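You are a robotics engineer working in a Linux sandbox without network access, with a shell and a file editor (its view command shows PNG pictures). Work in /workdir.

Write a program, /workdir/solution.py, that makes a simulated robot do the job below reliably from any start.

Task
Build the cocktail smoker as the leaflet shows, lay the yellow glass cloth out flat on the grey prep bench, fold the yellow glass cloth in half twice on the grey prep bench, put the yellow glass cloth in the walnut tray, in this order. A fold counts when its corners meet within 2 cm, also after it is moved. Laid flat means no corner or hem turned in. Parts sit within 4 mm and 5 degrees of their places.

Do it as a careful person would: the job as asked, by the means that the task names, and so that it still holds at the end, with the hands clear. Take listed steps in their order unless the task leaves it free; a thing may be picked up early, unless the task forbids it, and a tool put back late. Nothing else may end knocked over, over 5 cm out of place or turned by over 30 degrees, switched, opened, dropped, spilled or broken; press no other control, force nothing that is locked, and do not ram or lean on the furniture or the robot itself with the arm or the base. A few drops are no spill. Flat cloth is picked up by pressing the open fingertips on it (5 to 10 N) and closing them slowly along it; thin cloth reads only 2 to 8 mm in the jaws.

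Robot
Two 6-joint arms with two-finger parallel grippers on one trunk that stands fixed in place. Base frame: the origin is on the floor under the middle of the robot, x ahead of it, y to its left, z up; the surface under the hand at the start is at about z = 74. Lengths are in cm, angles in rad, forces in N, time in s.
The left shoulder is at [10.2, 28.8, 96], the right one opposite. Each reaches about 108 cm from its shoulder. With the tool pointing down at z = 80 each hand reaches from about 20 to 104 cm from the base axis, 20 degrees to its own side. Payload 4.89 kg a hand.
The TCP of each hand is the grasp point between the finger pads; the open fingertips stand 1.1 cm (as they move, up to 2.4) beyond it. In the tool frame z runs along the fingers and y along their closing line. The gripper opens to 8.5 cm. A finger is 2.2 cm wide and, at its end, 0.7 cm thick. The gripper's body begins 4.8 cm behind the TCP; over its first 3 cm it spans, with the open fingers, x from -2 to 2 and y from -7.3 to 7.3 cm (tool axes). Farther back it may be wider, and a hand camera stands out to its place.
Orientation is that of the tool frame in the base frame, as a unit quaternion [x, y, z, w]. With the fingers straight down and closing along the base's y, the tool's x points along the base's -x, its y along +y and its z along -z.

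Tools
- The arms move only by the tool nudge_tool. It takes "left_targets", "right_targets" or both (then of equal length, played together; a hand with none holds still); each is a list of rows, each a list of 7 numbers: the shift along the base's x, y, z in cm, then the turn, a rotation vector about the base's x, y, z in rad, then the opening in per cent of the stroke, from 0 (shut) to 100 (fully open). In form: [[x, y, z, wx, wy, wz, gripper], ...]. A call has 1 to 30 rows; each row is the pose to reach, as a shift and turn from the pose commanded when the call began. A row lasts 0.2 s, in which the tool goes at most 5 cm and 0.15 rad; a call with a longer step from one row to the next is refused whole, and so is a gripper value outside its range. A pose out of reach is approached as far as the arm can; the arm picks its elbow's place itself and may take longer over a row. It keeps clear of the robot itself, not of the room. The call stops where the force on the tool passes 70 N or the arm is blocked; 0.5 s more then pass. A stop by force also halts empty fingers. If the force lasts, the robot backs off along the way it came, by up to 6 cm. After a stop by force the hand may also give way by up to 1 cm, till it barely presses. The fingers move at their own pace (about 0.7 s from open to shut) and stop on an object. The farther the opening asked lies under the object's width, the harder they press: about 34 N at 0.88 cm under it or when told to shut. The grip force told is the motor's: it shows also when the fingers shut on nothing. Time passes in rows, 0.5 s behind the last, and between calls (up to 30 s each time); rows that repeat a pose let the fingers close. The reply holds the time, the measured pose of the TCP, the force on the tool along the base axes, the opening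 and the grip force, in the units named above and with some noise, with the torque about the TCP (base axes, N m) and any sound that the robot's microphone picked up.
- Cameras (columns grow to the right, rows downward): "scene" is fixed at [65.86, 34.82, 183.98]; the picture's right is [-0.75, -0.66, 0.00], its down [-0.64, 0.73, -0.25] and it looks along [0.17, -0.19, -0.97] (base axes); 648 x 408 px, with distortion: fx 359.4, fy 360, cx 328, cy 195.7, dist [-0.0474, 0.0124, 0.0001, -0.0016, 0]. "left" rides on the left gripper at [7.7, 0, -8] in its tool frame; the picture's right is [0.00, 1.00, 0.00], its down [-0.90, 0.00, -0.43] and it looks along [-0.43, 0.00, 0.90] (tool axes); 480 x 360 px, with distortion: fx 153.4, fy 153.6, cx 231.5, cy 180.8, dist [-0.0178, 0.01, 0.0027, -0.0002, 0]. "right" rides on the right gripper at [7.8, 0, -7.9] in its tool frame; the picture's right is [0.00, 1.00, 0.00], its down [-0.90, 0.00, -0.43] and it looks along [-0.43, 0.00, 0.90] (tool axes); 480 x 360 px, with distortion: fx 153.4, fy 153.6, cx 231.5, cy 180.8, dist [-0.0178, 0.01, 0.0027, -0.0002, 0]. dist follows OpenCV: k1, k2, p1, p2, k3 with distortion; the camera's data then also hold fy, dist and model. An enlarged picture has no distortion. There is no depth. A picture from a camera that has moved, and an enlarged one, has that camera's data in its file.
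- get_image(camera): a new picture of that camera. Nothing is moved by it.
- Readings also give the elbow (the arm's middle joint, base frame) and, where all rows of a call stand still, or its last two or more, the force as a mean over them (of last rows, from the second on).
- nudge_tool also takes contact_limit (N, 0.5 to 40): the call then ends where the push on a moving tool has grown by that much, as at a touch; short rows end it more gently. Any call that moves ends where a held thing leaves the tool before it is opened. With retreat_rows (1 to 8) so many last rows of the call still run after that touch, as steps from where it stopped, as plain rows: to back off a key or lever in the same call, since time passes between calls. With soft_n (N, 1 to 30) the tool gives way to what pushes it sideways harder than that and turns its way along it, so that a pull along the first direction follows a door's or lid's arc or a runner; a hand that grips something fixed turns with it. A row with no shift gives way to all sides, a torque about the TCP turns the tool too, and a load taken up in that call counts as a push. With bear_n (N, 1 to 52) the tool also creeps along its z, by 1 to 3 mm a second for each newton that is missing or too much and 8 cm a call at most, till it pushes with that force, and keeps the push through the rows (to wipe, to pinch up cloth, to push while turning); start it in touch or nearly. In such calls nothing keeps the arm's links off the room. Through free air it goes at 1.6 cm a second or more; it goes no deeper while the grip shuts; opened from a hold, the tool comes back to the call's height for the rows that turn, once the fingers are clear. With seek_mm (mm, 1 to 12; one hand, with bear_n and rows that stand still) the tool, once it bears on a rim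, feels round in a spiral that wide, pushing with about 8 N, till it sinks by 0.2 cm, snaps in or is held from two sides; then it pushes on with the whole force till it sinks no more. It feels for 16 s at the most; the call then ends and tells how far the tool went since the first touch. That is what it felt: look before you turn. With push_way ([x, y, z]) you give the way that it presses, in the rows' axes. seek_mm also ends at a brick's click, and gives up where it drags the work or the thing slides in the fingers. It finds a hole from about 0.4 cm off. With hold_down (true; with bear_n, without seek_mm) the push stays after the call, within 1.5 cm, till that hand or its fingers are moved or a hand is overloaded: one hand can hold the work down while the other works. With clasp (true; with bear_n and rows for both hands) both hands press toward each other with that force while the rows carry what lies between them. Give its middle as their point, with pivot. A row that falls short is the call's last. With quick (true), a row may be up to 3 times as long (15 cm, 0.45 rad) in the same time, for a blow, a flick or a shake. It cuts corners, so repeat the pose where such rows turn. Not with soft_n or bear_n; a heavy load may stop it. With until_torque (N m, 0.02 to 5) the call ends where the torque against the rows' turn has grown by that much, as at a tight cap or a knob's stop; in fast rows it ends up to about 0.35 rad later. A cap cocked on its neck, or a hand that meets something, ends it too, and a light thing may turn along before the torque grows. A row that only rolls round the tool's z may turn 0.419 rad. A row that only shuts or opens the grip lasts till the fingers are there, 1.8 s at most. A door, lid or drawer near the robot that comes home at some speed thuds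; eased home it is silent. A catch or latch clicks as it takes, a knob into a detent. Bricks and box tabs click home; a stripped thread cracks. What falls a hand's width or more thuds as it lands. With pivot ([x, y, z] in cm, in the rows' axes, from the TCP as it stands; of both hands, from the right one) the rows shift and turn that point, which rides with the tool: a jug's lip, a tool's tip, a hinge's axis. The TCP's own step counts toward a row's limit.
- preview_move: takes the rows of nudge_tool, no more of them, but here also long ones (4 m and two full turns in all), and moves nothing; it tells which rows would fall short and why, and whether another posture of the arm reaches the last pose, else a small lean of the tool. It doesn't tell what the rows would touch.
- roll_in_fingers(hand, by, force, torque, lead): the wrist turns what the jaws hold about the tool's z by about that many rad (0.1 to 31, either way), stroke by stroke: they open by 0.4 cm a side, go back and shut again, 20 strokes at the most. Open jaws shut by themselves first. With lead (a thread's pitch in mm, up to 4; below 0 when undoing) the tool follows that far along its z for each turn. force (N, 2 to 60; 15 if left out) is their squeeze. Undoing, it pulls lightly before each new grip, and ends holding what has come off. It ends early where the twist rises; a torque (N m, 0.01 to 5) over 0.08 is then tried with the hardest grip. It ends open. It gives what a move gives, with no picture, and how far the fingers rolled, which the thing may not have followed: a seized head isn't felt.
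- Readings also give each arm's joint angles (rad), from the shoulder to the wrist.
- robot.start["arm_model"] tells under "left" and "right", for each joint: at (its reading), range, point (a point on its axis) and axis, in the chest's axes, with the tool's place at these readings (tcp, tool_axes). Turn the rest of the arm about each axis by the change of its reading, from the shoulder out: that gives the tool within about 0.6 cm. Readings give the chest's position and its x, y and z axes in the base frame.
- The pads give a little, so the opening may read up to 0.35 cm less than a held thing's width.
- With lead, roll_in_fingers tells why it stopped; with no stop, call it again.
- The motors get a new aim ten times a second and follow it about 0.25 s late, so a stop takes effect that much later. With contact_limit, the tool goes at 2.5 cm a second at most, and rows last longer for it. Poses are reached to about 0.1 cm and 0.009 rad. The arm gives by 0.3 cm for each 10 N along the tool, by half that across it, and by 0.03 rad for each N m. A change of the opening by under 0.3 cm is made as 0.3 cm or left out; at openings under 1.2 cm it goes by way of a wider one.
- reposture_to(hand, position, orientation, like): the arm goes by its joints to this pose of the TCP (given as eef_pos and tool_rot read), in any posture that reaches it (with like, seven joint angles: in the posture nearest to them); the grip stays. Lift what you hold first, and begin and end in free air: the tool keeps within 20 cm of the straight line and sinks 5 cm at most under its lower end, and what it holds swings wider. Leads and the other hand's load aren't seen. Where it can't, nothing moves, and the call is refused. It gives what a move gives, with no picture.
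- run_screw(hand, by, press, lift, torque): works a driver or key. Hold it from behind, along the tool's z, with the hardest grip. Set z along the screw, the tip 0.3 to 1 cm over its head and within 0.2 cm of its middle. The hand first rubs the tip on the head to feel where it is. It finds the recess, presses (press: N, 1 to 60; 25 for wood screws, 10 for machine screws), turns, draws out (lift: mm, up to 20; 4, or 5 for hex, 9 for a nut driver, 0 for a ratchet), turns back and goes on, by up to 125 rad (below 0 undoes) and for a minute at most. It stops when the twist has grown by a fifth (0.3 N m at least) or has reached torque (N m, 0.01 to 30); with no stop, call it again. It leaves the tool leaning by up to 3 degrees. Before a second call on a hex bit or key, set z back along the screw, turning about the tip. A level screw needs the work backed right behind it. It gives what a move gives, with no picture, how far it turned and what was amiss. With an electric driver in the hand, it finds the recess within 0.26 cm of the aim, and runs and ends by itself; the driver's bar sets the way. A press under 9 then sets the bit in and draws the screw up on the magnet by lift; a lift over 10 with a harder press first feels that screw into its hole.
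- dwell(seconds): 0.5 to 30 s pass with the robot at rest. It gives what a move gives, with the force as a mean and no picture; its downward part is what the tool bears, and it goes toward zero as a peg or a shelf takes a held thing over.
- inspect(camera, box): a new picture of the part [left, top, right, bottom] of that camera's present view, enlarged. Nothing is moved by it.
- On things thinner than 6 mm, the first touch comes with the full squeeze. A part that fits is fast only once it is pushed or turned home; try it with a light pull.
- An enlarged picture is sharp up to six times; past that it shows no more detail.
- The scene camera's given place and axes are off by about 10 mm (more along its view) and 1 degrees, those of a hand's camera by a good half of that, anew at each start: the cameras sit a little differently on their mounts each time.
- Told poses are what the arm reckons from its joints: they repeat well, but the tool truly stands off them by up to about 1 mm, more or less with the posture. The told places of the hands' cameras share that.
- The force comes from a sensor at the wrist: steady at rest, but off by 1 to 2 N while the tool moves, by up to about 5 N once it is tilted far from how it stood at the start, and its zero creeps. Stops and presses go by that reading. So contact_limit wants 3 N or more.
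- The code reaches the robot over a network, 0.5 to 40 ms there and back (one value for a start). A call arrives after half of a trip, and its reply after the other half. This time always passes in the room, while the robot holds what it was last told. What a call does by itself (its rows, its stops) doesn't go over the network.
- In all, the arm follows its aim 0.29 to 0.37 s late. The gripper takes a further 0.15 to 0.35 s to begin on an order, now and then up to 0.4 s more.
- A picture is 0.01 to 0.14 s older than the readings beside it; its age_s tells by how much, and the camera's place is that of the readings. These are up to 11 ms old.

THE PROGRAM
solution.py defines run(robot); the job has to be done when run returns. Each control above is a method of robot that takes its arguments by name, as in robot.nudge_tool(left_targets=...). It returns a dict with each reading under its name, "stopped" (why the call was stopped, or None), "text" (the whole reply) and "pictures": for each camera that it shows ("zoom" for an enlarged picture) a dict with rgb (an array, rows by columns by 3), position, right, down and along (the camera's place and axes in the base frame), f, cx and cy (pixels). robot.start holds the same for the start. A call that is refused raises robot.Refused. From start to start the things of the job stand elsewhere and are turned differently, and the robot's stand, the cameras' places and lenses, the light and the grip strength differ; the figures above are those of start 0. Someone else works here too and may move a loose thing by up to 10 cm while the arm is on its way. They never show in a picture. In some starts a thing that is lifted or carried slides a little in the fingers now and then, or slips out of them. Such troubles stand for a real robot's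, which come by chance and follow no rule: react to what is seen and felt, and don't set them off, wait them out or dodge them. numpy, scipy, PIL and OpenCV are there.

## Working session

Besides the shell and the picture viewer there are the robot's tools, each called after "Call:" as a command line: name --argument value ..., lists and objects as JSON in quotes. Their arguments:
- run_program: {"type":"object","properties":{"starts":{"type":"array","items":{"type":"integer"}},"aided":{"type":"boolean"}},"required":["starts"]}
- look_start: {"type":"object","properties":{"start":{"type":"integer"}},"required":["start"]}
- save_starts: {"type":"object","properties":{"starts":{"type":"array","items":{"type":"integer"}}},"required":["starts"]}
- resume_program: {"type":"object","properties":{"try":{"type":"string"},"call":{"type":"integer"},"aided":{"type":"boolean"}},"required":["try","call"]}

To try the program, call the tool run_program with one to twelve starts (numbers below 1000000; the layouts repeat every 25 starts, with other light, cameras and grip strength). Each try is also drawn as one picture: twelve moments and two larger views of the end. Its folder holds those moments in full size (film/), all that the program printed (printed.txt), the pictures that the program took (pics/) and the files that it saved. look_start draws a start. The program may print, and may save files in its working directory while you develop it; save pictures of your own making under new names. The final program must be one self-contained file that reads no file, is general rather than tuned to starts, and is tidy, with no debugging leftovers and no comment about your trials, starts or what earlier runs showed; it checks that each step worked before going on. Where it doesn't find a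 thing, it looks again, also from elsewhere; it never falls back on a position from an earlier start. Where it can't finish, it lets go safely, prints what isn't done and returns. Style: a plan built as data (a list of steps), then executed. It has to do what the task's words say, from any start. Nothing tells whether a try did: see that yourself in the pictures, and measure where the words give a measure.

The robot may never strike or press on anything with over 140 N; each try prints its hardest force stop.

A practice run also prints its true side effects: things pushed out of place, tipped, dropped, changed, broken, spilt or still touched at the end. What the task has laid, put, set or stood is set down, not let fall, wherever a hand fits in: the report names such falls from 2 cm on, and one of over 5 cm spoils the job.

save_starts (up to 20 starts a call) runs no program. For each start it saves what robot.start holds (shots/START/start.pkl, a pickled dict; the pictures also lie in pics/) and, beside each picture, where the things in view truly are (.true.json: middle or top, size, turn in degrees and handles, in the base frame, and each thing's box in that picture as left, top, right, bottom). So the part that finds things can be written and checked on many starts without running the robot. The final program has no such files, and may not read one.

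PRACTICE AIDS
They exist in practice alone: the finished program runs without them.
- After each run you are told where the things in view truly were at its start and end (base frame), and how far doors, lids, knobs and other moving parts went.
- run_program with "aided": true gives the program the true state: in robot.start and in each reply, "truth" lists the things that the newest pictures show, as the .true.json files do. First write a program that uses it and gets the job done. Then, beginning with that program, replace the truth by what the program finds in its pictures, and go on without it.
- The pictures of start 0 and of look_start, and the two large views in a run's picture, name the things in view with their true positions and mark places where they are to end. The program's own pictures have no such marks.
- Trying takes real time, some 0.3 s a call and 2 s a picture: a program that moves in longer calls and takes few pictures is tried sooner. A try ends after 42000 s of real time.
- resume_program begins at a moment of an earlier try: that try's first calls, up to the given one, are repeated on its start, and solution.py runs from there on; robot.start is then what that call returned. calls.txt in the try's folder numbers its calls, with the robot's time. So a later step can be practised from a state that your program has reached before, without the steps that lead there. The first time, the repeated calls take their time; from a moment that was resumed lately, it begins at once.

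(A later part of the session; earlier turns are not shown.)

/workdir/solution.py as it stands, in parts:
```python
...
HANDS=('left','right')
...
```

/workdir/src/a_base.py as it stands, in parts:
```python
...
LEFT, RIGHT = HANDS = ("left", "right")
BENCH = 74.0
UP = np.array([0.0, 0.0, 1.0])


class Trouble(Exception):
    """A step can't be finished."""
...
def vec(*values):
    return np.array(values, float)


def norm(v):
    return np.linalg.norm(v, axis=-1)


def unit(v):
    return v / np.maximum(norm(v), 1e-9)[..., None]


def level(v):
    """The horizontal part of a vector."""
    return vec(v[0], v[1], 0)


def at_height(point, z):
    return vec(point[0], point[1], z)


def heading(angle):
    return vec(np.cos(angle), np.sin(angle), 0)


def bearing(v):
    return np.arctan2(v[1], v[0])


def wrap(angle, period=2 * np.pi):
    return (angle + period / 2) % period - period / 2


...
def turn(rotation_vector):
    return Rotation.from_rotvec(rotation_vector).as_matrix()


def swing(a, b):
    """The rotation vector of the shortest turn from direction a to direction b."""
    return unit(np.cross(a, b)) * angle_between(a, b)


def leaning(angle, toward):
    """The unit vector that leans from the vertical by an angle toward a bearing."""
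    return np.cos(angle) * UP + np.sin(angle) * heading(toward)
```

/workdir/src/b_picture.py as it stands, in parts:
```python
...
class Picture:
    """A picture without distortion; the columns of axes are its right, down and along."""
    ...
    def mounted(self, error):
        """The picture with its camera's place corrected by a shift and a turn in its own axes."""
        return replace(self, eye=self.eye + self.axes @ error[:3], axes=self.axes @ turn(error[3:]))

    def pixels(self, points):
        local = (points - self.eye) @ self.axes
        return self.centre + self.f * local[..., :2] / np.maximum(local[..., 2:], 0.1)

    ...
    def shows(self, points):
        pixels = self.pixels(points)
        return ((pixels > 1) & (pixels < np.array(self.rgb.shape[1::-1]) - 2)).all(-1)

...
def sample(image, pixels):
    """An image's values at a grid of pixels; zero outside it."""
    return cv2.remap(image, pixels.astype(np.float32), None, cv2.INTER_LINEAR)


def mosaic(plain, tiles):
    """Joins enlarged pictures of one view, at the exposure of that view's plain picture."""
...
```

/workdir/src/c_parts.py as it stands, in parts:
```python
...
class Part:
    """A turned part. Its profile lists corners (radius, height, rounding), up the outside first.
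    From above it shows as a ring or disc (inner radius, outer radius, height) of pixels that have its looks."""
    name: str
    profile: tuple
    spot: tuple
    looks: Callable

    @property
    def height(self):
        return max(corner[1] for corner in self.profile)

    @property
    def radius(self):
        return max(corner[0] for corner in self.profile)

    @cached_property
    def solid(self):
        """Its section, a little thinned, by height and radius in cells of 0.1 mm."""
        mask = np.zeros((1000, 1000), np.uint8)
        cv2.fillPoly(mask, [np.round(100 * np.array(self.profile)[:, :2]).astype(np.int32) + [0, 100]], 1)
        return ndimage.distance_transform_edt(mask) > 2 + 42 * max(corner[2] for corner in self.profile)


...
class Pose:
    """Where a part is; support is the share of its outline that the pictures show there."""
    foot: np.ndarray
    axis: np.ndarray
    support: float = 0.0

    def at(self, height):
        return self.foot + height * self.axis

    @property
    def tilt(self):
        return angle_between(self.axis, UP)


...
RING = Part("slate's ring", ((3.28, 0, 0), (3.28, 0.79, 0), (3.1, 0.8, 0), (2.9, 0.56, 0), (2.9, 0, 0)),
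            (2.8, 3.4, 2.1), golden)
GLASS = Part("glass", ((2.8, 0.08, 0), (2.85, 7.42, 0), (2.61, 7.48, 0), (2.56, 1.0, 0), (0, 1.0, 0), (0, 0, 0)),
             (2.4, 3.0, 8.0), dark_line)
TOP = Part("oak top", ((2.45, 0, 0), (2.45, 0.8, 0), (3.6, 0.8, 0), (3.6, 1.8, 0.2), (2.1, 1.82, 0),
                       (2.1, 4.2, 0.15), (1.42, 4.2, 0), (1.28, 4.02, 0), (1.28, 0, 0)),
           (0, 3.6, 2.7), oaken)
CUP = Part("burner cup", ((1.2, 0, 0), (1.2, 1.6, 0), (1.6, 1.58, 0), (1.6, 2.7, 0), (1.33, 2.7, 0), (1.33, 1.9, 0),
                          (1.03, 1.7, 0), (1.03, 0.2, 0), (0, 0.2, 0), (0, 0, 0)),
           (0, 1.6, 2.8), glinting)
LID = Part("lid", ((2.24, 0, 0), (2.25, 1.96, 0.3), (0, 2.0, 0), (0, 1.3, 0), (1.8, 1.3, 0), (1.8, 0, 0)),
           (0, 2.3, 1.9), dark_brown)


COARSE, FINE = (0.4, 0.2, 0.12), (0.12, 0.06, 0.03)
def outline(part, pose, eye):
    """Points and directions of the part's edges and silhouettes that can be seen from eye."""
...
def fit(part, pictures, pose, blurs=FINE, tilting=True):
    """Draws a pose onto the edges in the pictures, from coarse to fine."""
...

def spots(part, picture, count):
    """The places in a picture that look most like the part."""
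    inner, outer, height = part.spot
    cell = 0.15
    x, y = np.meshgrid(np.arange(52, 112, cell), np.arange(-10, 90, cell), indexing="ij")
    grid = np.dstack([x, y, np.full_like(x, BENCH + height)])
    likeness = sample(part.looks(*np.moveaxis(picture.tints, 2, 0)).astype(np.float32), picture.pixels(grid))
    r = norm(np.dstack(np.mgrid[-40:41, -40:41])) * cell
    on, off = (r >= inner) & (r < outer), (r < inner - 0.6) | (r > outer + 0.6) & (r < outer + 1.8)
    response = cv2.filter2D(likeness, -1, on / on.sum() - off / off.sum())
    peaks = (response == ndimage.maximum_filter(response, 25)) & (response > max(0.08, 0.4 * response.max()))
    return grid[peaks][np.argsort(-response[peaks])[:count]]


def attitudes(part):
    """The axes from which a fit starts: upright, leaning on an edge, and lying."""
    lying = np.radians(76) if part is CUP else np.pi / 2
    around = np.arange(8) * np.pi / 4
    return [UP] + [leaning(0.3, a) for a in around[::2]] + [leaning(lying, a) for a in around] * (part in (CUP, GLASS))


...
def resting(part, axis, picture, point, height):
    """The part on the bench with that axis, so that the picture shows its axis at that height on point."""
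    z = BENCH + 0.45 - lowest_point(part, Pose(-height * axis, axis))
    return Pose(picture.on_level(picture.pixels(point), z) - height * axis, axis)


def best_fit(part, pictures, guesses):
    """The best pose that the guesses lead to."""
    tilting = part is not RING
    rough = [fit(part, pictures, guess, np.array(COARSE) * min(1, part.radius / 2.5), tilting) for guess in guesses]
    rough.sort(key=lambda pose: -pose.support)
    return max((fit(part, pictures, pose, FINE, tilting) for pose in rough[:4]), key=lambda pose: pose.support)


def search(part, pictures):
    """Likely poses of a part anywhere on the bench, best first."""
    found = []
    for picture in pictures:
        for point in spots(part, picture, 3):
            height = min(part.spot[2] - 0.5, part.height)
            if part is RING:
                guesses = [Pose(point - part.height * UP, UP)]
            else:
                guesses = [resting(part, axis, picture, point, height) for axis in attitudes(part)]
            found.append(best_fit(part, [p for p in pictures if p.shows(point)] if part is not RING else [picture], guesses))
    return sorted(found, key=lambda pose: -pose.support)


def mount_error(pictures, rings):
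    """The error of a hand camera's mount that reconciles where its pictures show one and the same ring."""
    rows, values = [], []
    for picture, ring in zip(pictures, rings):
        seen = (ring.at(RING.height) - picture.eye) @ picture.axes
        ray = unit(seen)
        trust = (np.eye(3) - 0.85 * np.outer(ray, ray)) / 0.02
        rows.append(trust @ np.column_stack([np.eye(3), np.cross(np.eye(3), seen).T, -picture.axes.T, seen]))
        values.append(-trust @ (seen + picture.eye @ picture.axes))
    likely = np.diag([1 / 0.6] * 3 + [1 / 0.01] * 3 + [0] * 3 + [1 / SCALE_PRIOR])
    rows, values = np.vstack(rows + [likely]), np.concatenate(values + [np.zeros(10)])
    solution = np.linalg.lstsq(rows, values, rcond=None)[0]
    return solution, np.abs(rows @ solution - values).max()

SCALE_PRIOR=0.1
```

View /workdir/view/a.png

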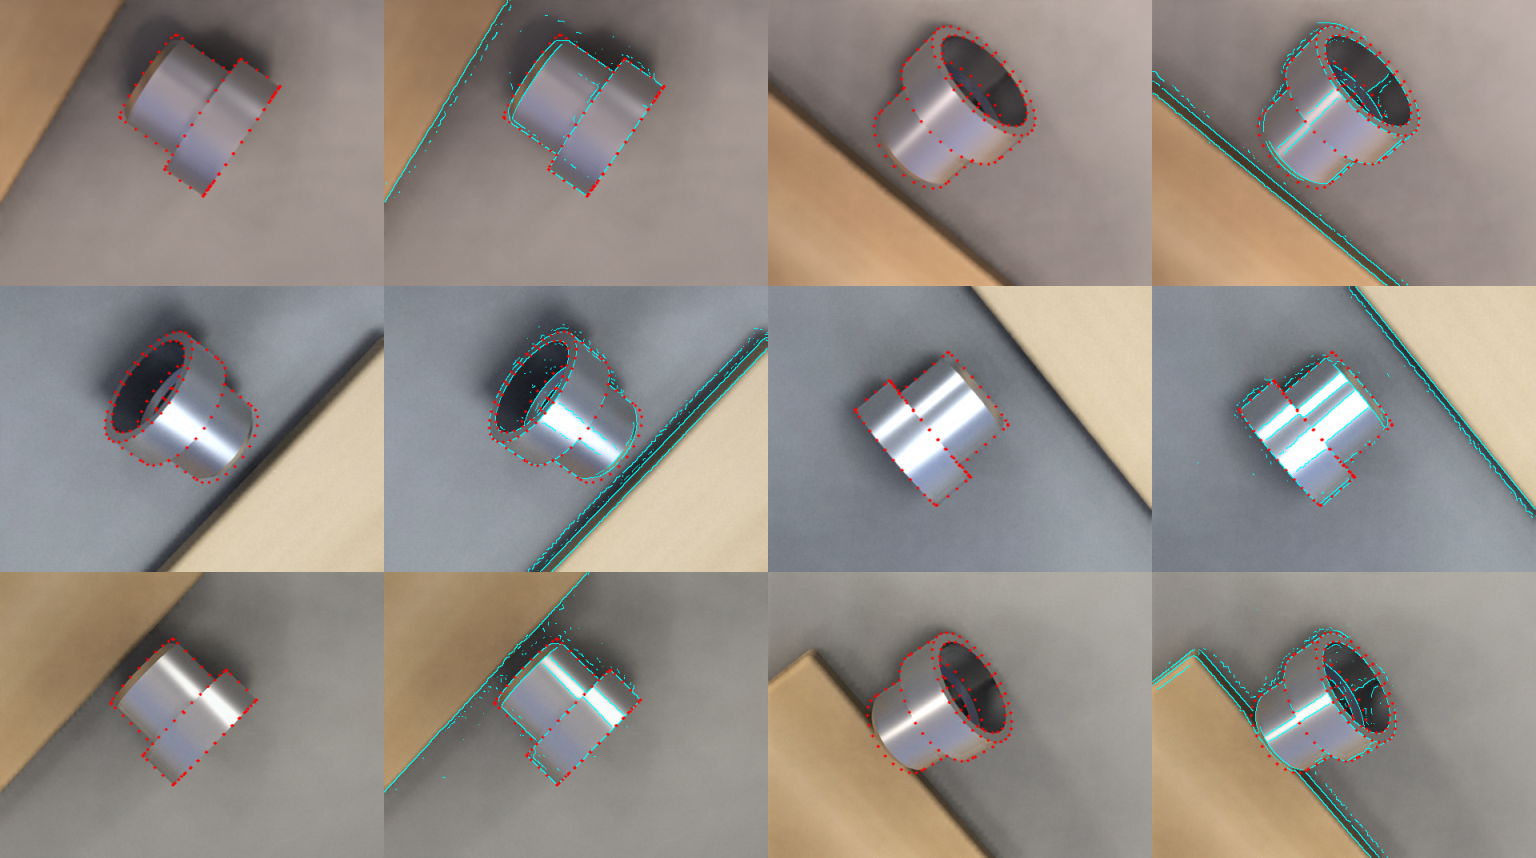

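```bash
cd /workdir; python3 - <<'E'
s=open('src/c_parts.py').read()
s=s.replace('''    From above it shows as a ring or disc (inner radius, outer radius, height) of pixels that have its looks."""
    name: str
    profile: tuple
    spot: tuple
    looks: Callable
''','''    From above it shows as a ring or disc (inner radius, outer radius, height) of pixels that have its looks,
    and it counts as found where close pictures show the share proof of its outline."""
    name: str
    profile: tuple
    spot: tuple
    looks: Callable
    proof: float
''')
s=s.replace('golden)\n','golden, 0.8)\n').replace('dark_line)\n','dark_line, 0.6)\n').replace('oaken)\n','oaken, 0.55)\n').replace('glinting)\n','glinting, 0.45)\n').replace('dark_brown)\n','dark_brown, 0.65)\n')
s=s.replace('''((1.2, 0, 0), (1.2, 1.6, 0), (1.6, 1.58, 0), (1.6, 2.7, 0), (1.33, 2.7, 0), (1.33, 1.9, 0),
                          (1.03, 1.7, 0),''','''((1.05, 0, 0), (1.2, 0.17, 0), (1.2, 1.6, 0), (1.6, 1.58, 0), (1.6, 2.7, 0), (1.33, 2.7, 0),
                          (1.33, 1.9, 0), (1.03, 1.7, 0),''')
a=s.index('def spots'); b=s.index('def attitudes')
s=s[:a]+'''def spots(part, picture, count):
    """The places within the left arm's reach that look most like the part, each with how much it does."""
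    inner, outer, height = part.spot
    cell = 0.15
    x, y = np.meshgrid(np.arange(52, 112, cell), np.arange(-10, 90, cell), indexing="ij")
    grid = np.dstack([x, y, np.full_like(x, BENCH + height)])
    likeness = sample(part.looks(*np.moveaxis(picture.tints, 2, 0)).astype(np.float32), picture.pixels(grid))
    r = norm(np.dstack(np.mgrid[-40:41, -40:41])) * cell
    on, off = (r >= inner) & (r < outer), (r < inner - 0.6) | (r > outer + 0.6) & (r < outer + 1.8)
    response = cv2.filter2D(likeness, -1, on / on.sum() - off / off.sum())
    response *= norm((grid - ARM_BASE[LEFT])[..., :2]) < 103
    peaks = (response == ndimage.maximum_filter(response, 25)) & (response > 0.06)
    best = np.argsort(-response[peaks])[:count]
    return zip(grid[peaks][best], response[peaks][best])


'''+s[b:]
a=s.index('def search'); 
s=s[:a]+'''def search(part, pictures):
    """Likely poses of a part anywhere on the bench, best first."""
    found = []
    for picture in pictures:
        for point, likeness in spots(part, picture, 3):
            if part is RING:
                pose = best_fit(part, [picture], [Pose(point - part.height * UP, UP)])
            else:
                height = min(part.spot[2] - 0.5, part.height)
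                guesses = [resting(part, axis, picture, point, height) for axis in attitudes(part)]
                pose = best_fit(part, [p for p in pictures if p.shows(point)], guesses)
            if pose.support > 0.5 * part.proof:
                found.append((pose.support * likeness ** 0.5, pose))
    poses = [pose for _, pose in sorted(found, key=lambda entry: -entry[0])]
    return [pose for i, pose in enumerate(poses) if all(norm(pose.foot - other.foot) > 3 for other in poses[:i])]


def mount_error(pictures, rings):
    """The error of a hand camera's mount that reconciles where its pictures show one and the same ring.
    Also gives the ring's pose and the largest disagreement left, in cm."""
    rows, values = [], []
    for picture, ring in zip(pictures, rings):
        seen = (ring.at(RING.height) - picture.eye) @ picture.axes
        trust = np.eye(3) - 0.85 * np.outer(unit(seen), unit(seen))
        rows.append(trust @ np.column_stack([np.eye(3), np.cross(np.eye(3), seen).T, -picture.axes.T, seen]))
        values.append(-trust @ (seen + picture.eye @ picture.axes))
    rows, values = np.vstack(rows), np.concatenate(values)
    keep_small = np.diag([0.025] * 3 + [2.0] * 3 + [0] * 3 + [5.0])
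    solution = np.linalg.solve(rows.T @ rows + keep_small ** 2, rows.T @ values)
    return solution[:6], Pose(solution[6:9] - RING.height * UP, UP), np.abs(rows @ solution - values).max()

'''
open('src/c_parts.py','w').write(s)
s=open('src/a_base.py').read()
s=s.replace('UP = np.array([0.0, 0.0, 1.0])\n','UP = np.array([0.0, 0.0, 1.0])\nARM_BASE = {LEFT: np.array([6.0, 42.0, 96.0]), RIGHT: np.array([6.0, -42.0, 96.0])}\n')
open('src/a_base.py','w').write(s)
E
cat > src/d_arms.py <<'E'

# ---------------------------------------------------------------- the arms

STROKE = 8.5
FINGERS_DOWN = np.diag([-1.0, 1.0, -1.0])
CLEAR_HEIGHT = BENCH + 20


def finger_length(opening):
    """How far the fingertips stand beyond the TCP."""
    return 2.4 - 1.3 * ((opening - 0.5) / 8) ** 2


@dataclass(frozen=True)
class Aim:
    """A pose of the tool: fingers down, turned by yaw, then leaned by a horizontal rotation vector."""
    tcp: np.ndarray
    yaw: float = 0.0
    lean: np.ndarray = (0.0, 0.0, 0.0)

    @staticmethod
    def of(tcp, axes, yaw_near=0.0):
        lean = swing(-UP, axes[:, 2])
        yaw = bearing(-turn(-lean) @ axes[:, 0])
        return Aim(tcp, yaw_near + wrap(yaw - yaw_near), lean)

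    @cached_property
    def axes(self):
        return turn(self.lean) @ turn(self.yaw * UP) @ FINGERS_DOWN

    def point(self, local):
        return self.tcp + local @ self.axes.T

    def moved(self, shift):
        return replace(self, tcp=self.tcp + shift)

    def raised_to(self, z):
        return self.moved(max(0, z - self.tcp[2]) * UP)

    def toward(self, other, share):
        mix = [(1 - share) * np.asarray(a) + share * np.asarray(b)
               for a, b in ((self.tcp, other.tcp), (self.yaw, other.yaw), (self.lean, other.lean))]
        return Aim(*mix)


def spare_reach(hand, aim):
    """How much farther the upper arm and forearm could stretch with the tool at this aim."""
    wrist = aim.point(vec(0, 0, -24.2)) - ARM_BASE[hand]
    outward = heading(bearing(wrist) + np.arcsin(min(1, 13.4 / norm(wrist[:2]))) * (1 if hand == LEFT else -1))
    wrist = wrist - 10 * unit(np.cross(aim.axes[:, 2], np.cross(UP, outward)))
    return 81.7 - np.hypot(wrist @ outward, wrist[2])


def within_reach(hand, aim, pivot=0.0, spare=1.0):
    """The aim, leaned outward about a point on the tool's axis as little as the arm needs."""
    pivot = vec(0, 0, pivot)
    outward = np.cross(-UP, unit(level(aim.tcp - ARM_BASE[hand])))
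    for angle in np.arange(0, 1.2, 0.02):
        axes = turn(angle * outward) @ aim.axes
        leaned = Aim.of(aim.point(pivot) - axes @ pivot, axes, aim.yaw)
        if spare_reach(hand, leaned) > spare:
            return leaned
    raise Trouble(f"the {hand} hand can't reach {np.round(aim.tcp)}")


class Arms:
    """The robot's two hands and their cameras."""

    def __init__(self, robot):
        self.robot = robot
        self.aim, self.opening, self.force = {}, {}, {}
        self.read(robot.start)
        self.grip = dict(self.opening)
        self.mount = {hand: np.zeros(6) for hand in HANDS}
        self.cameras = {}
        for hand in HANDS:
            picture, aim = self.plain(hand), self.aim[hand]
            self.cameras[hand] = replace(picture, eye=(picture.eye - aim.tcp) @ aim.axes, axes=aim.axes.T @ picture.axes)

    def read(self, reply):
        for hand, sign in zip(HANDS, (1, -1)):
            joints = reply[f"{hand}_joint angles"]
            axes = Rotation.from_quat(reply[f"{hand}_tool_rot"]).as_matrix()
            self.aim[hand] = Aim.of(vec(*reply[f"{hand}_eef_pos"]), axes, sign * (joints[6] - joints[0]))
            self.opening[hand] = reply[f"{hand}_opening"]
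            self.force[hand] = vec(*reply.get(f"{hand}_mean force", reply[f"{hand}_contact_force"]))

    def play(self, rows, **options):
        """Plays rows (aim, opening) for each hand named; tells why they were stopped, if they were."""
        for first in range(0, max(map(len, rows.values())), 30):
            targets = {}
            for hand, all_rows in rows.items():
                start = self.aim[hand] if first == 0 else all_rows[first - 1][0]
                targets[f"{hand}_targets"] = [
                    [*map(float, aim.tcp - start.tcp),
                     *map(float, Rotation.from_matrix(aim.axes @ start.axes.T).as_rotvec()),
                     float(np.clip(100 * opening / STROKE, 0, 100))]
                    for aim, opening in all_rows[first:first + 30]]
                self.grip[hand] = all_rows[first:first + 30][-1][1]
            reply = self.robot.nudge_tool(**targets, **options)
            self.read(reply)
            if reply["stopped"]:
                return reply["stopped"]
        return None

    def follow(self, way, pace=4.0, rest=1, **options):
        """Moves through a list of {hand: aim} at pace cm a row; tells why it was stopped, if it was."""
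        last = {hand: self.aim[hand] for hand in way[0]}
        rows = {hand: [] for hand in last}
        for goals in way:
            count = int(np.ceil(max(max(norm(goal.tcp - last[hand].tcp) / pace, 0.01,
                                        np.hypot(goal.yaw - last[hand].yaw, norm(np.subtract(goal.lean, last[hand].lean))) / 0.12)
                                    for hand, goal in goals.items())))
            for hand, goal in goals.items():
                rows[hand] += [(last[hand].toward(goal, (i + 1) / count), self.grip[hand]) for i in range(count)]
            last = goals
        return self.play({hand: r + r[-1:] * rest for hand, r in rows.items()}, **options)

    def move(self, hand, *aims, **options):
        return self.follow([{hand: aim} for aim in aims], **options)

    def travel(self, hand, aim, height=CLEAR_HEIGHT, pace=4.0):
        """Goes to an aim over everything lower than the TCP at that height."""
        ends = [within_reach(hand, end.raised_to(height), spare=0.3) for end in (self.aim[hand], aim)]
        return self.move(hand, *ends, aim, pace=pace, rest=2)

    def feel(self, hand, aim, pace, force=4.0):
        """Moves toward an aim till something is touched; tells how far short of it the hand is."""
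        self.move(hand, aim, pace=pace, rest=0, contact_limit=force)
        return norm(aim.tcp - self.aim[hand].tcp)

    def jaws(self, opening, *hands):
        self.play({hand: [(self.aim[hand], opening)] for hand in hands})

    def plain(self, hand):
        return Picture.of(self.robot.get_image(camera=hand)["pictures"][hand])

    def zoom(self, hand, box):
        return Picture.of(self.robot.inspect(camera=hand, box=[int(x) for x in box])["pictures"]["zoom"])

    def camera(self, hand):
        """The hand's camera as it stands, without a new picture."""
        camera, aim = self.cameras[hand], self.aim[hand]
        return replace(camera, eye=aim.point(camera.eye), axes=aim.axes @ camera.axes).mounted(self.mount[hand])

    def close_up(self, hand, point, radius):
        """An enlarged picture of what lies within radius of a point."""
        camera = self.camera(hand)
        half = camera.f * radius / max(norm(point - camera.eye) - radius / 2, 1)
        size = vec(*camera.rgb.shape[1::-1])
        middle = camera.pixels(point).clip(20, size - 20)
        return self.zoom(hand, [*(middle - half).clip(0), *np.minimum(middle + half, size)]).mounted(self.mount[hand])

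    def overview(self, hand):
        """A sharp picture of all that the camera sees above the fingers."""
        height, width = self.cameras[hand].rgb.shape[:2]
        tiles = [self.zoom(hand, vec(column, row, column + 1, row + 1) * np.tile([width, height], 2) / 3)
                 for row in range(2) for column in range(3)]
        return mosaic(self.plain(hand), tiles).mounted(self.mount[hand])

    def viewpoint(self, hand, point, distance, toward, slant, pitch, roll=0.0):
        """The aim from which the camera sees a point from that distance, looking toward a bearing at a slant
        from the vertical, with the tool pitched and rolled so much; both slant more where reach is short."""
        for more in np.arange(0, 1, 0.05):
            lean = -(pitch + more) * heading(toward + np.pi / 2) + roll * heading(toward)
            eye = point + distance * leaning(slant + more, toward + np.pi)
            aim = Aim(eye - Aim(eye, toward, lean).axes @ self.cameras[hand].eye, toward, lean)
            if spare_reach(hand, aim) > 1:
                return aim
        raise Trouble(f"the {hand} camera can't get near {np.round(point)}")

E
cat > src/e_smoker.py <<'E'

# ---------------------------------------------------------------- building the smoker

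@dataclass(frozen=True)
class Fitting:
    """How a part goes onto its base: its foot's height over the base's foot when seated, the width
    and height at which the jaws hold it, and how far the fingertips pass that place."""
    part: Part
    base: Part
    seat: float
    width: float
    grip_height: float
    depth: float


SLATE_RADIUS, SLATE_THICKNESS = 8.5, 1.4
OVERVIEWS = (Aim(vec(82, 34, 105)), Aim(vec(84, 54, 105)), Aim(vec(82, 22, 104), 1.2), Aim(vec(82, 56, 104), -1.2))
RING_VIEWS = ((24, 0, 0.1, -0.2, 0), (20, -1.5, 0.35, 0.05, 0.25), (20, 1.5, 0.35, 0.05, -0.25),
              (20, 0, 0.7, 0.17, 0), (30, 0, 0, 0, 0))


def hand_shape(opening):
    """The hand as balls (x, y, z, radius) in the tool frame."""
    half, tip = opening / 2, finger_length(opening)
    finger = [(x, half + 0.35, z, 0.4) for x in (-0.8, 0, 0.8) for z in (tip - 0.4, tip - 1.6)]
    finger += [(0, half + 1.0, -2, 1.3), (0, half + 1.6, -4.2, 1.6), (0, 5.3, -6.5, 2.2), (0, 1.8, -6.8, 2.2)]
    body = [(0, 0, -11, 4.5), (0, 0, -17, 5), (4.5, 0, -9.5, 2.5), (7.7, 0, -9, 2.8)]
    return np.array(finger + [(x, -y, z, r) for x, y, z, r in finger] + body)


def distance_to_cylinder(points, pose, radius, height):
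    z = (points - pose.foot) @ pose.axis
    r = norm(points - pose.foot - z[:, None] * pose.axis)
    return np.hypot((r - radius).clip(0), (np.abs(z - height / 2) - height / 2).clip(0))


class Smoker:
    """Stacks the smoker's parts on the slate with the left hand."""

    def __init__(self, arms):
        self.arms = arms
        self.poses = {}

    # Seeing

    def overviews(self, aims):
        pictures = []
        for aim in aims:
            self.arms.travel(LEFT, aim)
            pictures.append(self.arms.overview(LEFT))
        return pictures

    def survey(self):
        """Finds the slate, trues the camera's mount on its ring and notes where the other parts are."""
        for aims in (OVERVIEWS[:2], OVERVIEWS[2:], OVERVIEWS[:2]):
            pictures = self.overviews(aims)
            if any(self.true_camera(ring) for ring in search(RING, pictures)[:2]):
                pictures = [picture.mounted(self.arms.mount[LEFT]) for picture in pictures]
                for part in (GLASS, TOP, CUP, LID):
                    for pose in search(part, pictures)[:1]:
                        self.poses[part] = pose
                return
        raise Trouble("the slate wasn't found")

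    def true_camera(self, ring):
        pictures, rings = [], []
        point = at_height(ring.foot, BENCH + SLATE_THICKNESS + RING.height)
        for view in RING_VIEWS:
            self.arms.travel(LEFT, self.arms.viewpoint(LEFT, point, *view), BENCH + 13)
            pictures.append(self.arms.close_up(LEFT, point, 6))
            rings += search(RING, pictures[-1:])[:1]
            if len(rings) < len(pictures) or rings[-1].support < RING.proof:
                return False
        error, ring, disagreement = mount_error(pictures, rings)
        if disagreement < 0.12:
            self.arms.mount[LEFT], self.poses[RING] = error, ring
        return disagreement < 0.12

    def examine(self, part, guess):
        """The part's pose from two close views of where it is thought to be, or None if it isn't there."""
        middle = guess.at(part.height / 2)
        pictures = []
        for side in (0.7, -0.7) if self.arms.aim[LEFT].yaw > 0 else (-0.7, 0.7):
            aim = self.arms.viewpoint(LEFT, middle, 23 + part.height / 2, side, 0.35, 0.05)
            self.arms.travel(LEFT, within_reach(LEFT, aim.raised_to(self.clear_height())), self.clear_height())
            pictures.append(self.arms.close_up(LEFT, middle, part.radius + part.height / 4 + 1.5))
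        axes = [guess.axis] + (attitudes(part) if part is not RING else [])
        pose = best_fit(part, pictures, [Pose(middle - axis * part.height / 2, axis) for axis in axes])
        if pose.tilt < 0.07:
            pose = fit(part, pictures, Pose(pose.at(part.height / 2) - UP * part.height / 2, UP), FINE[1:], False)
        note("examine", part, pose)
        return pose if pose.support > part.proof else None

    def locate(self, part):
        """Looks where the part was last, then over the whole bench, then over it from elsewhere."""
        for aims in ((), OVERVIEWS[:2], OVERVIEWS[2:], OVERVIEWS[:2]):
            guesses = search(part, self.overviews(aims))[:3] if aims else [self.poses[part]] if part in self.poses else []
            for guess in guesses:
                pose = self.examine(part, guess)
                if pose:
                    self.poses[part] = pose
                    return pose
            self.poses.pop(part, None)
        raise Trouble(f"the {part.name} wasn't found")

    def follow_up(self, part, pose, tilting=False):
        """The part's pose by one more picture from where the hand stands."""
        picture = self.arms.close_up(LEFT, pose.at(part.height / 2), part.radius + part.height / 4 + 1)
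        guesses = [pose] + [replace(pose, foot=pose.foot - drop * UP) for drop in (0.4, 0.8, 1.3) if tilting]
        pose = max((fit(part, [picture], guess, (0.2, *FINE), tilting) for guess in guesses), key=lambda p: p.support)
        note("follow", part, pose)
        return pose

    def stays(self, part):
        """Whether the part is still seen where it was."""
        known = self.poses[part]
        seen = self.follow_up(part, known)
        return seen.support > 0.75 * part.proof and norm(level(seen.at(part.height) - known.at(part.height))) < 0.25

    # Planning

    def clear_height(self):
        """The TCP's height at which the hand, with what it holds, passes over all the parts."""
        tops = [max(pose.at(part.height)[2], BENCH + 8.5) for part, pose in self.poses.items()]
        return max(tops + [BENCH + 8.5]) + (4.5 if self.arms.opening[LEFT] > 8 else 9)

    def clearance(self, aim, opening, part):
        """The gap between the hand and the other parts, the bench, and whatever stands behind the parts."""
        shape = hand_shape(opening)
        points = aim.point(shape[:, :3])
        gaps = [distance_to_cylinder(points, pose, other.radius, other.height)
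                for other, pose in self.poses.items() if other is not part]
        slate = Pose(self.poses[RING].at(-SLATE_THICKNESS), UP)
        gaps += [distance_to_cylinder(points, slate, SLATE_RADIUS, SLATE_THICKNESS) + 0.8,
                 points[:, 2] - BENCH + 0.8, max(100, self.poses[part].foot[0] + 7) - points[:, 0]]
        return (np.array(gaps) - shape[:, 3]).min()

    def plan_grasp(self, fitting, pose):
        """The aim that holds the part across its axis, as nearly along it as reach and neighbours allow."""
        opening = min(STROKE, fitting.width + 2)
        across = unit(np.cross(pose.axis, heading(bearing(pose.axis) + 1e-3) if pose.tilt < 0.5 else UP))
        choices = []
        for spin in np.arange(24) * np.pi / 12:
            closing = turn(spin * pose.axis) @ across
            for skew in np.arange(-10, 11) * 0.14:
                fingers = turn(skew * closing) @ -pose.axis
                tcp = pose.at(fitting.grip_height) + (fitting.depth - finger_length(fitting.width)) * fingers
                aim = Aim.of(tcp, np.column_stack([np.cross(closing, fingers), closing, fingers]))
                if abs(aim.yaw) > 2.4 or norm(aim.lean) > 0.7 or abs(closing[2]) > 0.15:
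                    continue
                if min(spare_reach(LEFT, aim), spare_reach(LEFT, aim.moved(-5 * fingers))) < 0.5:
                    continue
                gap = self.clearance(aim, opening, fitting.part)
                cost = 3 * abs(skew) + 1.5 * norm(aim.lean) + 8 * norm(aim.lean) ** 3 + 0.3 * abs(aim.yaw)
                if gap > 0:
                    choices.append((cost + 4 * abs(closing[2]) + 2 * max(0, 1.5 - gap) ** 2, aim))
        if not choices:
            raise Trouble(f"the {fitting.part.name} lies where the hand can't take it")
        return min(choices, key=lambda choice: choice[0])[1], opening

    def seat_of(self, fitting):
        return self.poses[fitting.base].at(fitting.seat)

    def plan_placing(self, fitting, held):
        """The aim that seats the part upright; held is its pose in the tool frame."""
        now = self.arms.aim[LEFT]
        upright = turn(swing(now.axes @ held.axis, UP)) @ now.axes
        choices = []
        for spin in np.arange(-12, 12) * np.pi / 12:
            axes = turn(spin * UP) @ upright
            aim = Aim.of(self.seat_of(fitting) - axes @ held.foot, axes)
            if abs(aim.yaw) < 2.6 and spare_reach(LEFT, aim.moved(5 * UP)) > 2:
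                choices.append((0.2 * abs(aim.yaw - now.yaw) + 0.25 * abs(aim.yaw) - 3 * axes[0, 2], aim))
        if not choices:
            raise Trouble(f"the {fitting.part.name} can't be turned upright over its place")
        return min(choices, key=lambda choice: choice[0])[1]

    # Handling

    def holds(self, fitting):
        return abs(self.arms.opening[LEFT] - fitting.width) < 0.45

    def let_go(self, opening):
        """Opens the jaws and draws the fingers back from between the parts."""
        arms = self.arms
        arms.jaws(opening, LEFT)
        away = unit(UP - arms.aim[LEFT].axes[:, 2])
        arms.move(LEFT, within_reach(LEFT, arms.aim[LEFT].moved(6 * away), spare=0.2), pace=2)
        arms.jaws(STROKE, LEFT)

    def pick(self, fitting, pose):
        """Takes the part; gives its pose in the tool frame, or None if it wasn't got."""
        arms, part = self.arms, fitting.part
        aim, opening = self.plan_grasp(fitting, pose)
        back = -aim.axes[:, 2]
        arms.travel(LEFT, aim.moved(5 * back), self.clear_height())
        arms.jaws(opening, LEFT)
        if self.stays(part) and arms.feel(LEFT, aim, 0.5) < 0.8 and self.stays(part):
            if norm(aim.tcp - arms.aim[LEFT].tcp) > 0.25:
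                arms.move(LEFT, arms.aim[LEFT].moved(0.3 * back))
            arms.jaws(0, LEFT)
            note("grip", part, pose)
            if self.holds(fitting):
                aim = arms.aim[LEFT]
                foot, axis = (pose.foot - aim.tcp) @ aim.axes, pose.axis @ aim.axes
                return Pose(foot * [1, 0, 1], unit(axis * [1, 0, 1]))
        self.let_go(opening)
        return None

    def recheck_hold(self, fitting, held):
        """The part's pose in the tool frame, corrected if the camera shows that it has slid."""
        aim, part = self.arms.aim[LEFT], fitting.part
        seen = self.follow_up(part, Pose(aim.point(held.foot), aim.axes @ held.axis), tilting=True)
        slid = Pose((seen.foot - aim.tcp) @ aim.axes * [1, 0, 1], unit(seen.axis @ aim.axes * [1, 0, 1]))
        note("hold", part, seen, slid.foot - held.foot, slid.axis - held.axis)
        return slid if seen.support > 0.7 * part.proof and norm(slid.foot - held.foot) > 0.2 else held

    def place(self, fitting, held):
        """Carries the part to its base and lowers it till it bears there. Ends early if it slips out."""
        arms, part, base = self.arms, fitting.part, fitting.base
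        mouth = base.height - fitting.seat
        others = [pose.at(other.height)[2] for other, pose in self.poses.items() if other is not part]
        height = max(others) + 2 + norm(held.foot)
        arms.move(LEFT, arms.aim[LEFT].moved(1.5 * UP), pace=0.8, rest=0)
        for attempt in range(4):
            aim = self.plan_placing(fitting, held)
            if self.holds(fitting):
                arms.travel(LEFT, aim.moved((mouth + 2.5) * UP + 7 * heading(aim.yaw)), height, pace=3)
            if not self.holds(fitting):
                return
            if norm(aim.lean) < 0.5 and not self.stays(base):
                self.locate(base)
                continue
            held = self.recheck_hold(fitting, held)
            aim = self.plan_placing(fitting, held)
            arms.move(LEFT, aim.moved((mouth + 2.5) * UP), aim.moved((mouth + 1.2) * UP), pace=2, rest=2)
            if not self.holds(fitting):
                return
            arms.move(LEFT, aim.moved((mouth + 0.8) * UP), rest=2)
            short = arms.feel(LEFT, aim.moved(-0.4 * UP), 0.2) - 0.4
            note("lowered", part, held, short)
            if short < 0.6 * mouth or attempt == 3:
                break
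            arms.move(LEFT, aim.moved((mouth + 2.5) * UP), pace=1)
        self.poses[part] = Pose(arms.aim[LEFT].point(held.foot), UP)
        self.let_go(fitting.width + 1.6)

    def is_seated(self, fitting, pose):
        offset = pose.foot - self.seat_of(fitting)
        return norm(offset[:2]) < 0.35 and abs(offset[2]) < 0.3 and pose.tilt < 0.07

    def add(self, fitting):
        """Puts a part on its base, and again till it is seen to sit there."""
        for _ in range(7):
            pose = self.locate(fitting.part)
            if self.is_seated(fitting, pose):
                return
            held = self.pick(fitting, pose)
            if held:
                self.place(fitting, held)
                self.arms.jaws(STROKE, LEFT)
        raise Trouble(f"the {fitting.part.name} doesn't sit on the {fitting.base.name}")

E
cat > dev/dbg.py <<'E'

import time, traceback, pickle
np.set_printoptions(precision=2, suppress=True, linewidth=170)
class Spy:
    def __init__(s, robot):
        s.robot=robot; s.start=robot.start; s.Refused=robot.Refused; s.truth={}; s.t0=time.time(); s.time=0; s.n=0; s.last=None; s.see(robot.start)
    def see(s,r):
        for x in r.get('truth') or []: s.truth[x['name']]=x
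        s.time=r.get('time',s.time); s.last=r
        return r
    def __getattr__(s,name):
        def f(**kw):
            r=s.see(getattr(s.robot,name)(**kw))
            if name not in('get_image','inspect','preview_move'): s.n+=1
            if r.get('stopped') and 'as much as was asked' not in r['stopped']: print(f'   STOP at {s.time:.0f}:',r['stopped'][:150])
            if 'sound' in r or 'thud' in r.get('text',''): print('   SOUND',[l for l in r['text'].split('\n') if 'sound' in l or 'thud' in l])
            return r
        return f
SPY=None
TRUE={'glass':'small rocks glass','oak top':'oak smoker top','burner cup':'steel burner cup','lid':'dark smoker lid',"slate's ring":'serving slate'}
def note(tag,part,pose,*more):
    x=SPY.truth.get(TRUE[part.name]); m=pose.at(part.height/2)
    t=f" err {m-np.array(x['centre'])} tilt {x['tilt']}" if x and tag!='lowered' else ''
    print(f"[{SPY.time:4.0f}] {tag:8s}{part.name:12s} {m} t{np.degrees(pose.tilt):.0f} s{pose.support:.2f}{t}",*[np.round(v,2) for v in more],flush=True)
E
cat > dev/r1.py <<'E'

def run(robot):
    global SPY
    robot=SPY=Spy(robot)
    arms=Arms(robot); smoker=Smoker(arms)
    arms.travel(RIGHT,Aim(vec(58,-32,104)))
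    smoker.survey(); print('mount',arms.mount[LEFT],'real',time.time()-SPY.t0)
    for f in (Fitting(GLASS,RING,0,5.72,5.0,1.2),Fitting(TOP,GLASS,6.7,4.2,3.2,0.95),Fitting(CUP,TOP,2.6,3.15,2.15,0.85),Fitting(LID,CUP,1.6,4.47,1.2,0.8)):
        smoker.add(f)
    arms.travel(LEFT,Aim(vec(62,32,104)))
    print('done real',time.time()-SPY.t0)
E
cat > dev/b.sh <<'E'
#!/bin/bash
cat /workdir/src/[a-x]*.py /workdir/dev/dbg.py "$@" > /workdir/solution.py; python3 -m py_compile /workdir/solution.py
E
chmod +x dev/b.sh; dev/b.sh dev/r1.py
```

```text
(no output)
```

Call:
run_program --starts '[3,4]' --aided true

```text
start 3: the program crashed; ended at 31 s after 29 calls; force stops 0; side effects: none; picture: runs/022_start3/film.png
truly, at the start (base frame, cm): serving slate middle [65.5, 27.3, 75.1], turned -97.0 degrees; small rocks glass middle [96.6, 39.6, 78.4], turned 5.0 degrees; oak smoker top middle [95.0, 26.7, 77.0], turned -162.0 degrees; steel burner cup middle [81.0, 44.5, 75.4], turned -129.0 degrees; dark smoker lid middle [82.3, 34.0, 75.9], turned -13.0 degrees; yellow glass cloth middle [81.9, -1.2, 76.0], its own corners [[84.1, -10.0, 74.1], [72.7, -2.1, 74.4], [70.1, -5.6, 74.4], [95.0, 2.2, 74.1]], 34% lying open; grey prep bench top [96.8, 2.3, 74.0], turned -90.0 degrees; cloth tray top [77.9, -37.1, 74.6], turned -88.0 degrees; smoker board middle [87.0, 33.0, 74.4], turned -83.0 degrees
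truly, at the end (base frame, cm): serving slate middle [65.5, 27.3, 75.1], turned -97.0 degrees; small rocks glass middle [96.6, 39.6, 78.4], turned 5.0 degrees; oak smoker top middle [95.0, 26.7, 77.0], turned -162.0 degrees; steel burner cup middle [81.0, 44.5, 75.4], turned -129.0 degrees; dark smoker lid middle [82.3, 34.0, 75.9], turned -13.0 degrees; yellow glass cloth middle [81.9, -1.2, 76.0], its own corners [[84.1, -10.0, 74.1], [72.7, -2.1, 74.4], [70.1, -5.6, 74.4], [95.0, 2.2, 74.1]], 34% lying open; grey prep bench top [96.8, 2.3, 74.0], turned -90.0 degrees; cloth tray top [77.9, -37.1, 74.6], turned -88.0 degrees; smoker board middle [87.0, 33.0, 74.4], turned -83.0 degrees; walnut tray middle [77.9, -37.1, 75.3], turned -88.0 degrees; small white bowl middle [65.3, -62.2, 75.4], turned 180.0 degrees
Traceback (most recent call last):
  File "solution.py", line 841, in run
    smoker.survey(); print('mount',arms.mount[LEFT],'real',time.time()-SPY.t0)
    ~~~~~~~~~~~~~^^
  File "solution.py", line 607, in survey
    for pose in search(part, pictures)[:1]:
                ~~~~~~^^^^^^^^^^^^^^^^
  File "solution.py", line 356, in search
    pose = best_fit(part, [p for p in pictures if p.shows(point)], guesses)
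  File "solution.py", line 341, in best_fit
    rough = [fit(part, pictures, guess, np.array(COARSE) * min(1, part.radius / 2.5), tilting) for guess in guesses]
             ~~~^^^^^^^^^^^^^^^^^^^^^^^^^^^^^^^^^^^^^^^^^^^^^^^^^^^^^^^^^^^^^^^^^^^^^^^^^^^^^^
  File "solution.py", line 297, in fit
    rows, offsets, weights = (np.concatenate(x) for x in (rows, offsets, weights))
    ^^^^^^^^^^^^^^^^^^^^^^
  File "solution.py", line 297, in <genexpr>
    rows, offsets, weights = (np.concatenate(x) for x in (rows, offsets, weights))
                              ~~~~~~~~~~~~~~^^^
ValueError: need at least one array to concatenate

start 4: the program crashed; ended at 33 s after 29 calls; force stops 0; side effects: none; picture: runs/022_start4/film.png
truly, at the start (base frame, cm): serving slate middle [65.4, 30.4, 75.1], turned 33.0 degrees; small rocks glass middle [93.4, 38.5, 78.7], turned 74.0 degrees; oak smoker top middle [96.1, 25.8, 76.7], turned 45.0 degrees; steel burner cup middle [82.5, 40.6, 76.2], turned 174.0 degrees; dark smoker lid middle [77.6, 27.8, 75.6], turned -9.0 degrees; yellow glass cloth middle [81.9, -1.3, 76.0], its own corners [[84.1, -10.0, 74.1], [72.7, -2.2, 74.4], [70.1, -5.6, 74.4], [95.0, 2.1, 74.1]], 34% lying open; grey prep bench top [96.8, 2.3, 74.0], turned -90.0 degrees; cloth tray top [77.4, -28.6, 74.6], turned -82.0 degrees; walnut tray middle [77.4, -28.6, 75.3], turned -82.0 degrees; smoker board middle [87.1, 35.7, 74.4], turned -96.0 degrees
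truly, at the end (base frame, cm): serving slate middle [65.4, 30.4, 75.1], turned 33.0 degrees; small rocks glass middle [93.4, 38.5, 78.7], turned 74.0 degrees; oak smoker top middle [96.1, 25.8, 76.7], turned 45.0 degrees; steel burner cup middle [82.5, 40.6, 76.2], turned 174.0 degrees; dark smoker lid middle [77.6, 27.8, 75.6], turned -9.0 degrees; yellow glass cloth middle [81.9, -1.3, 76.0], its own corners [[84.1, -10.0, 74.1], [72.7, -2.2, 74.4], [70.1, -5.6, 74.4], [95.0, 2.1, 74.1]], 34% lying open; grey prep bench top [96.8, 2.3, 74.0], turned -90.0 degrees; cloth tray top [77.4, -28.6, 74.6], turned -82.0 degrees; smoker board middle [87.1, 35.7, 74.4], turned -96.0 degrees; walnut tray middle [77.4, -28.6, 75.3], turned -82.0 degrees; small white bowl middle [65.3, -62.2, 75.4], turned 180.0 degrees
Traceback (most recent call last):
  File "solution.py", line 841, in run
    smoker.survey(); print('mount',arms.mount[LEFT],'real',time.time()-SPY.t0)
    ~~~~~~~~~~~~~^^
  File "solution.py", line 607, in survey
    for pose in search(part, pictures)[:1]:
                ~~~~~~^^^^^^^^^^^^^^^^
  File "solution.py", line 356, in search
    pose = best_fit(part, [p for p in pictures if p.shows(point)], guesses)
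  File "solution.py", line 341, in best_fit
    rough = [fit(part, pictures, guess, np.array(COARSE) * min(1, part.radius / 2.5), tilting) for guess in guesses]
             ~~~^^^^^^^^^^^^^^^^^^^^^^^^^^^^^^^^^^^^^^^^^^^^^^^^^^^^^^^^^^^^^^^^^^^^^^^^^^^^^^
  File "solution.py", line 297, in fit
    rows, offsets, weights = (np.concatenate(x) for x in (rows, offsets, weights))
    ^^^^^^^^^^^^^^^^^^^^^^
  File "solution.py", line 297, in <genexpr>
    rows, offsets, weights = (np.concatenate(x) for x in (rows, offsets, weights))
                              ~~~~~~~~~~~~~~^^^
ValueError: need at least one array to concatenate
```

```bash
cd /workdir; sed -i 's/response \*= norm((grid - ARM_BASE\[LEFT\])\[..., :2\]) < 103/response *= picture.shows(grid) \& (norm((grid - ARM_BASE[LEFT])[..., :2]) < 103)/' src/c_parts.py; grep -n "response \*=" src/c_parts.py; dev/b.sh dev/r1.py
```

```text
164:    response *= picture.shows(grid) & (norm((grid - ARM_BASE[LEFT])[..., :2]) < 103)
```

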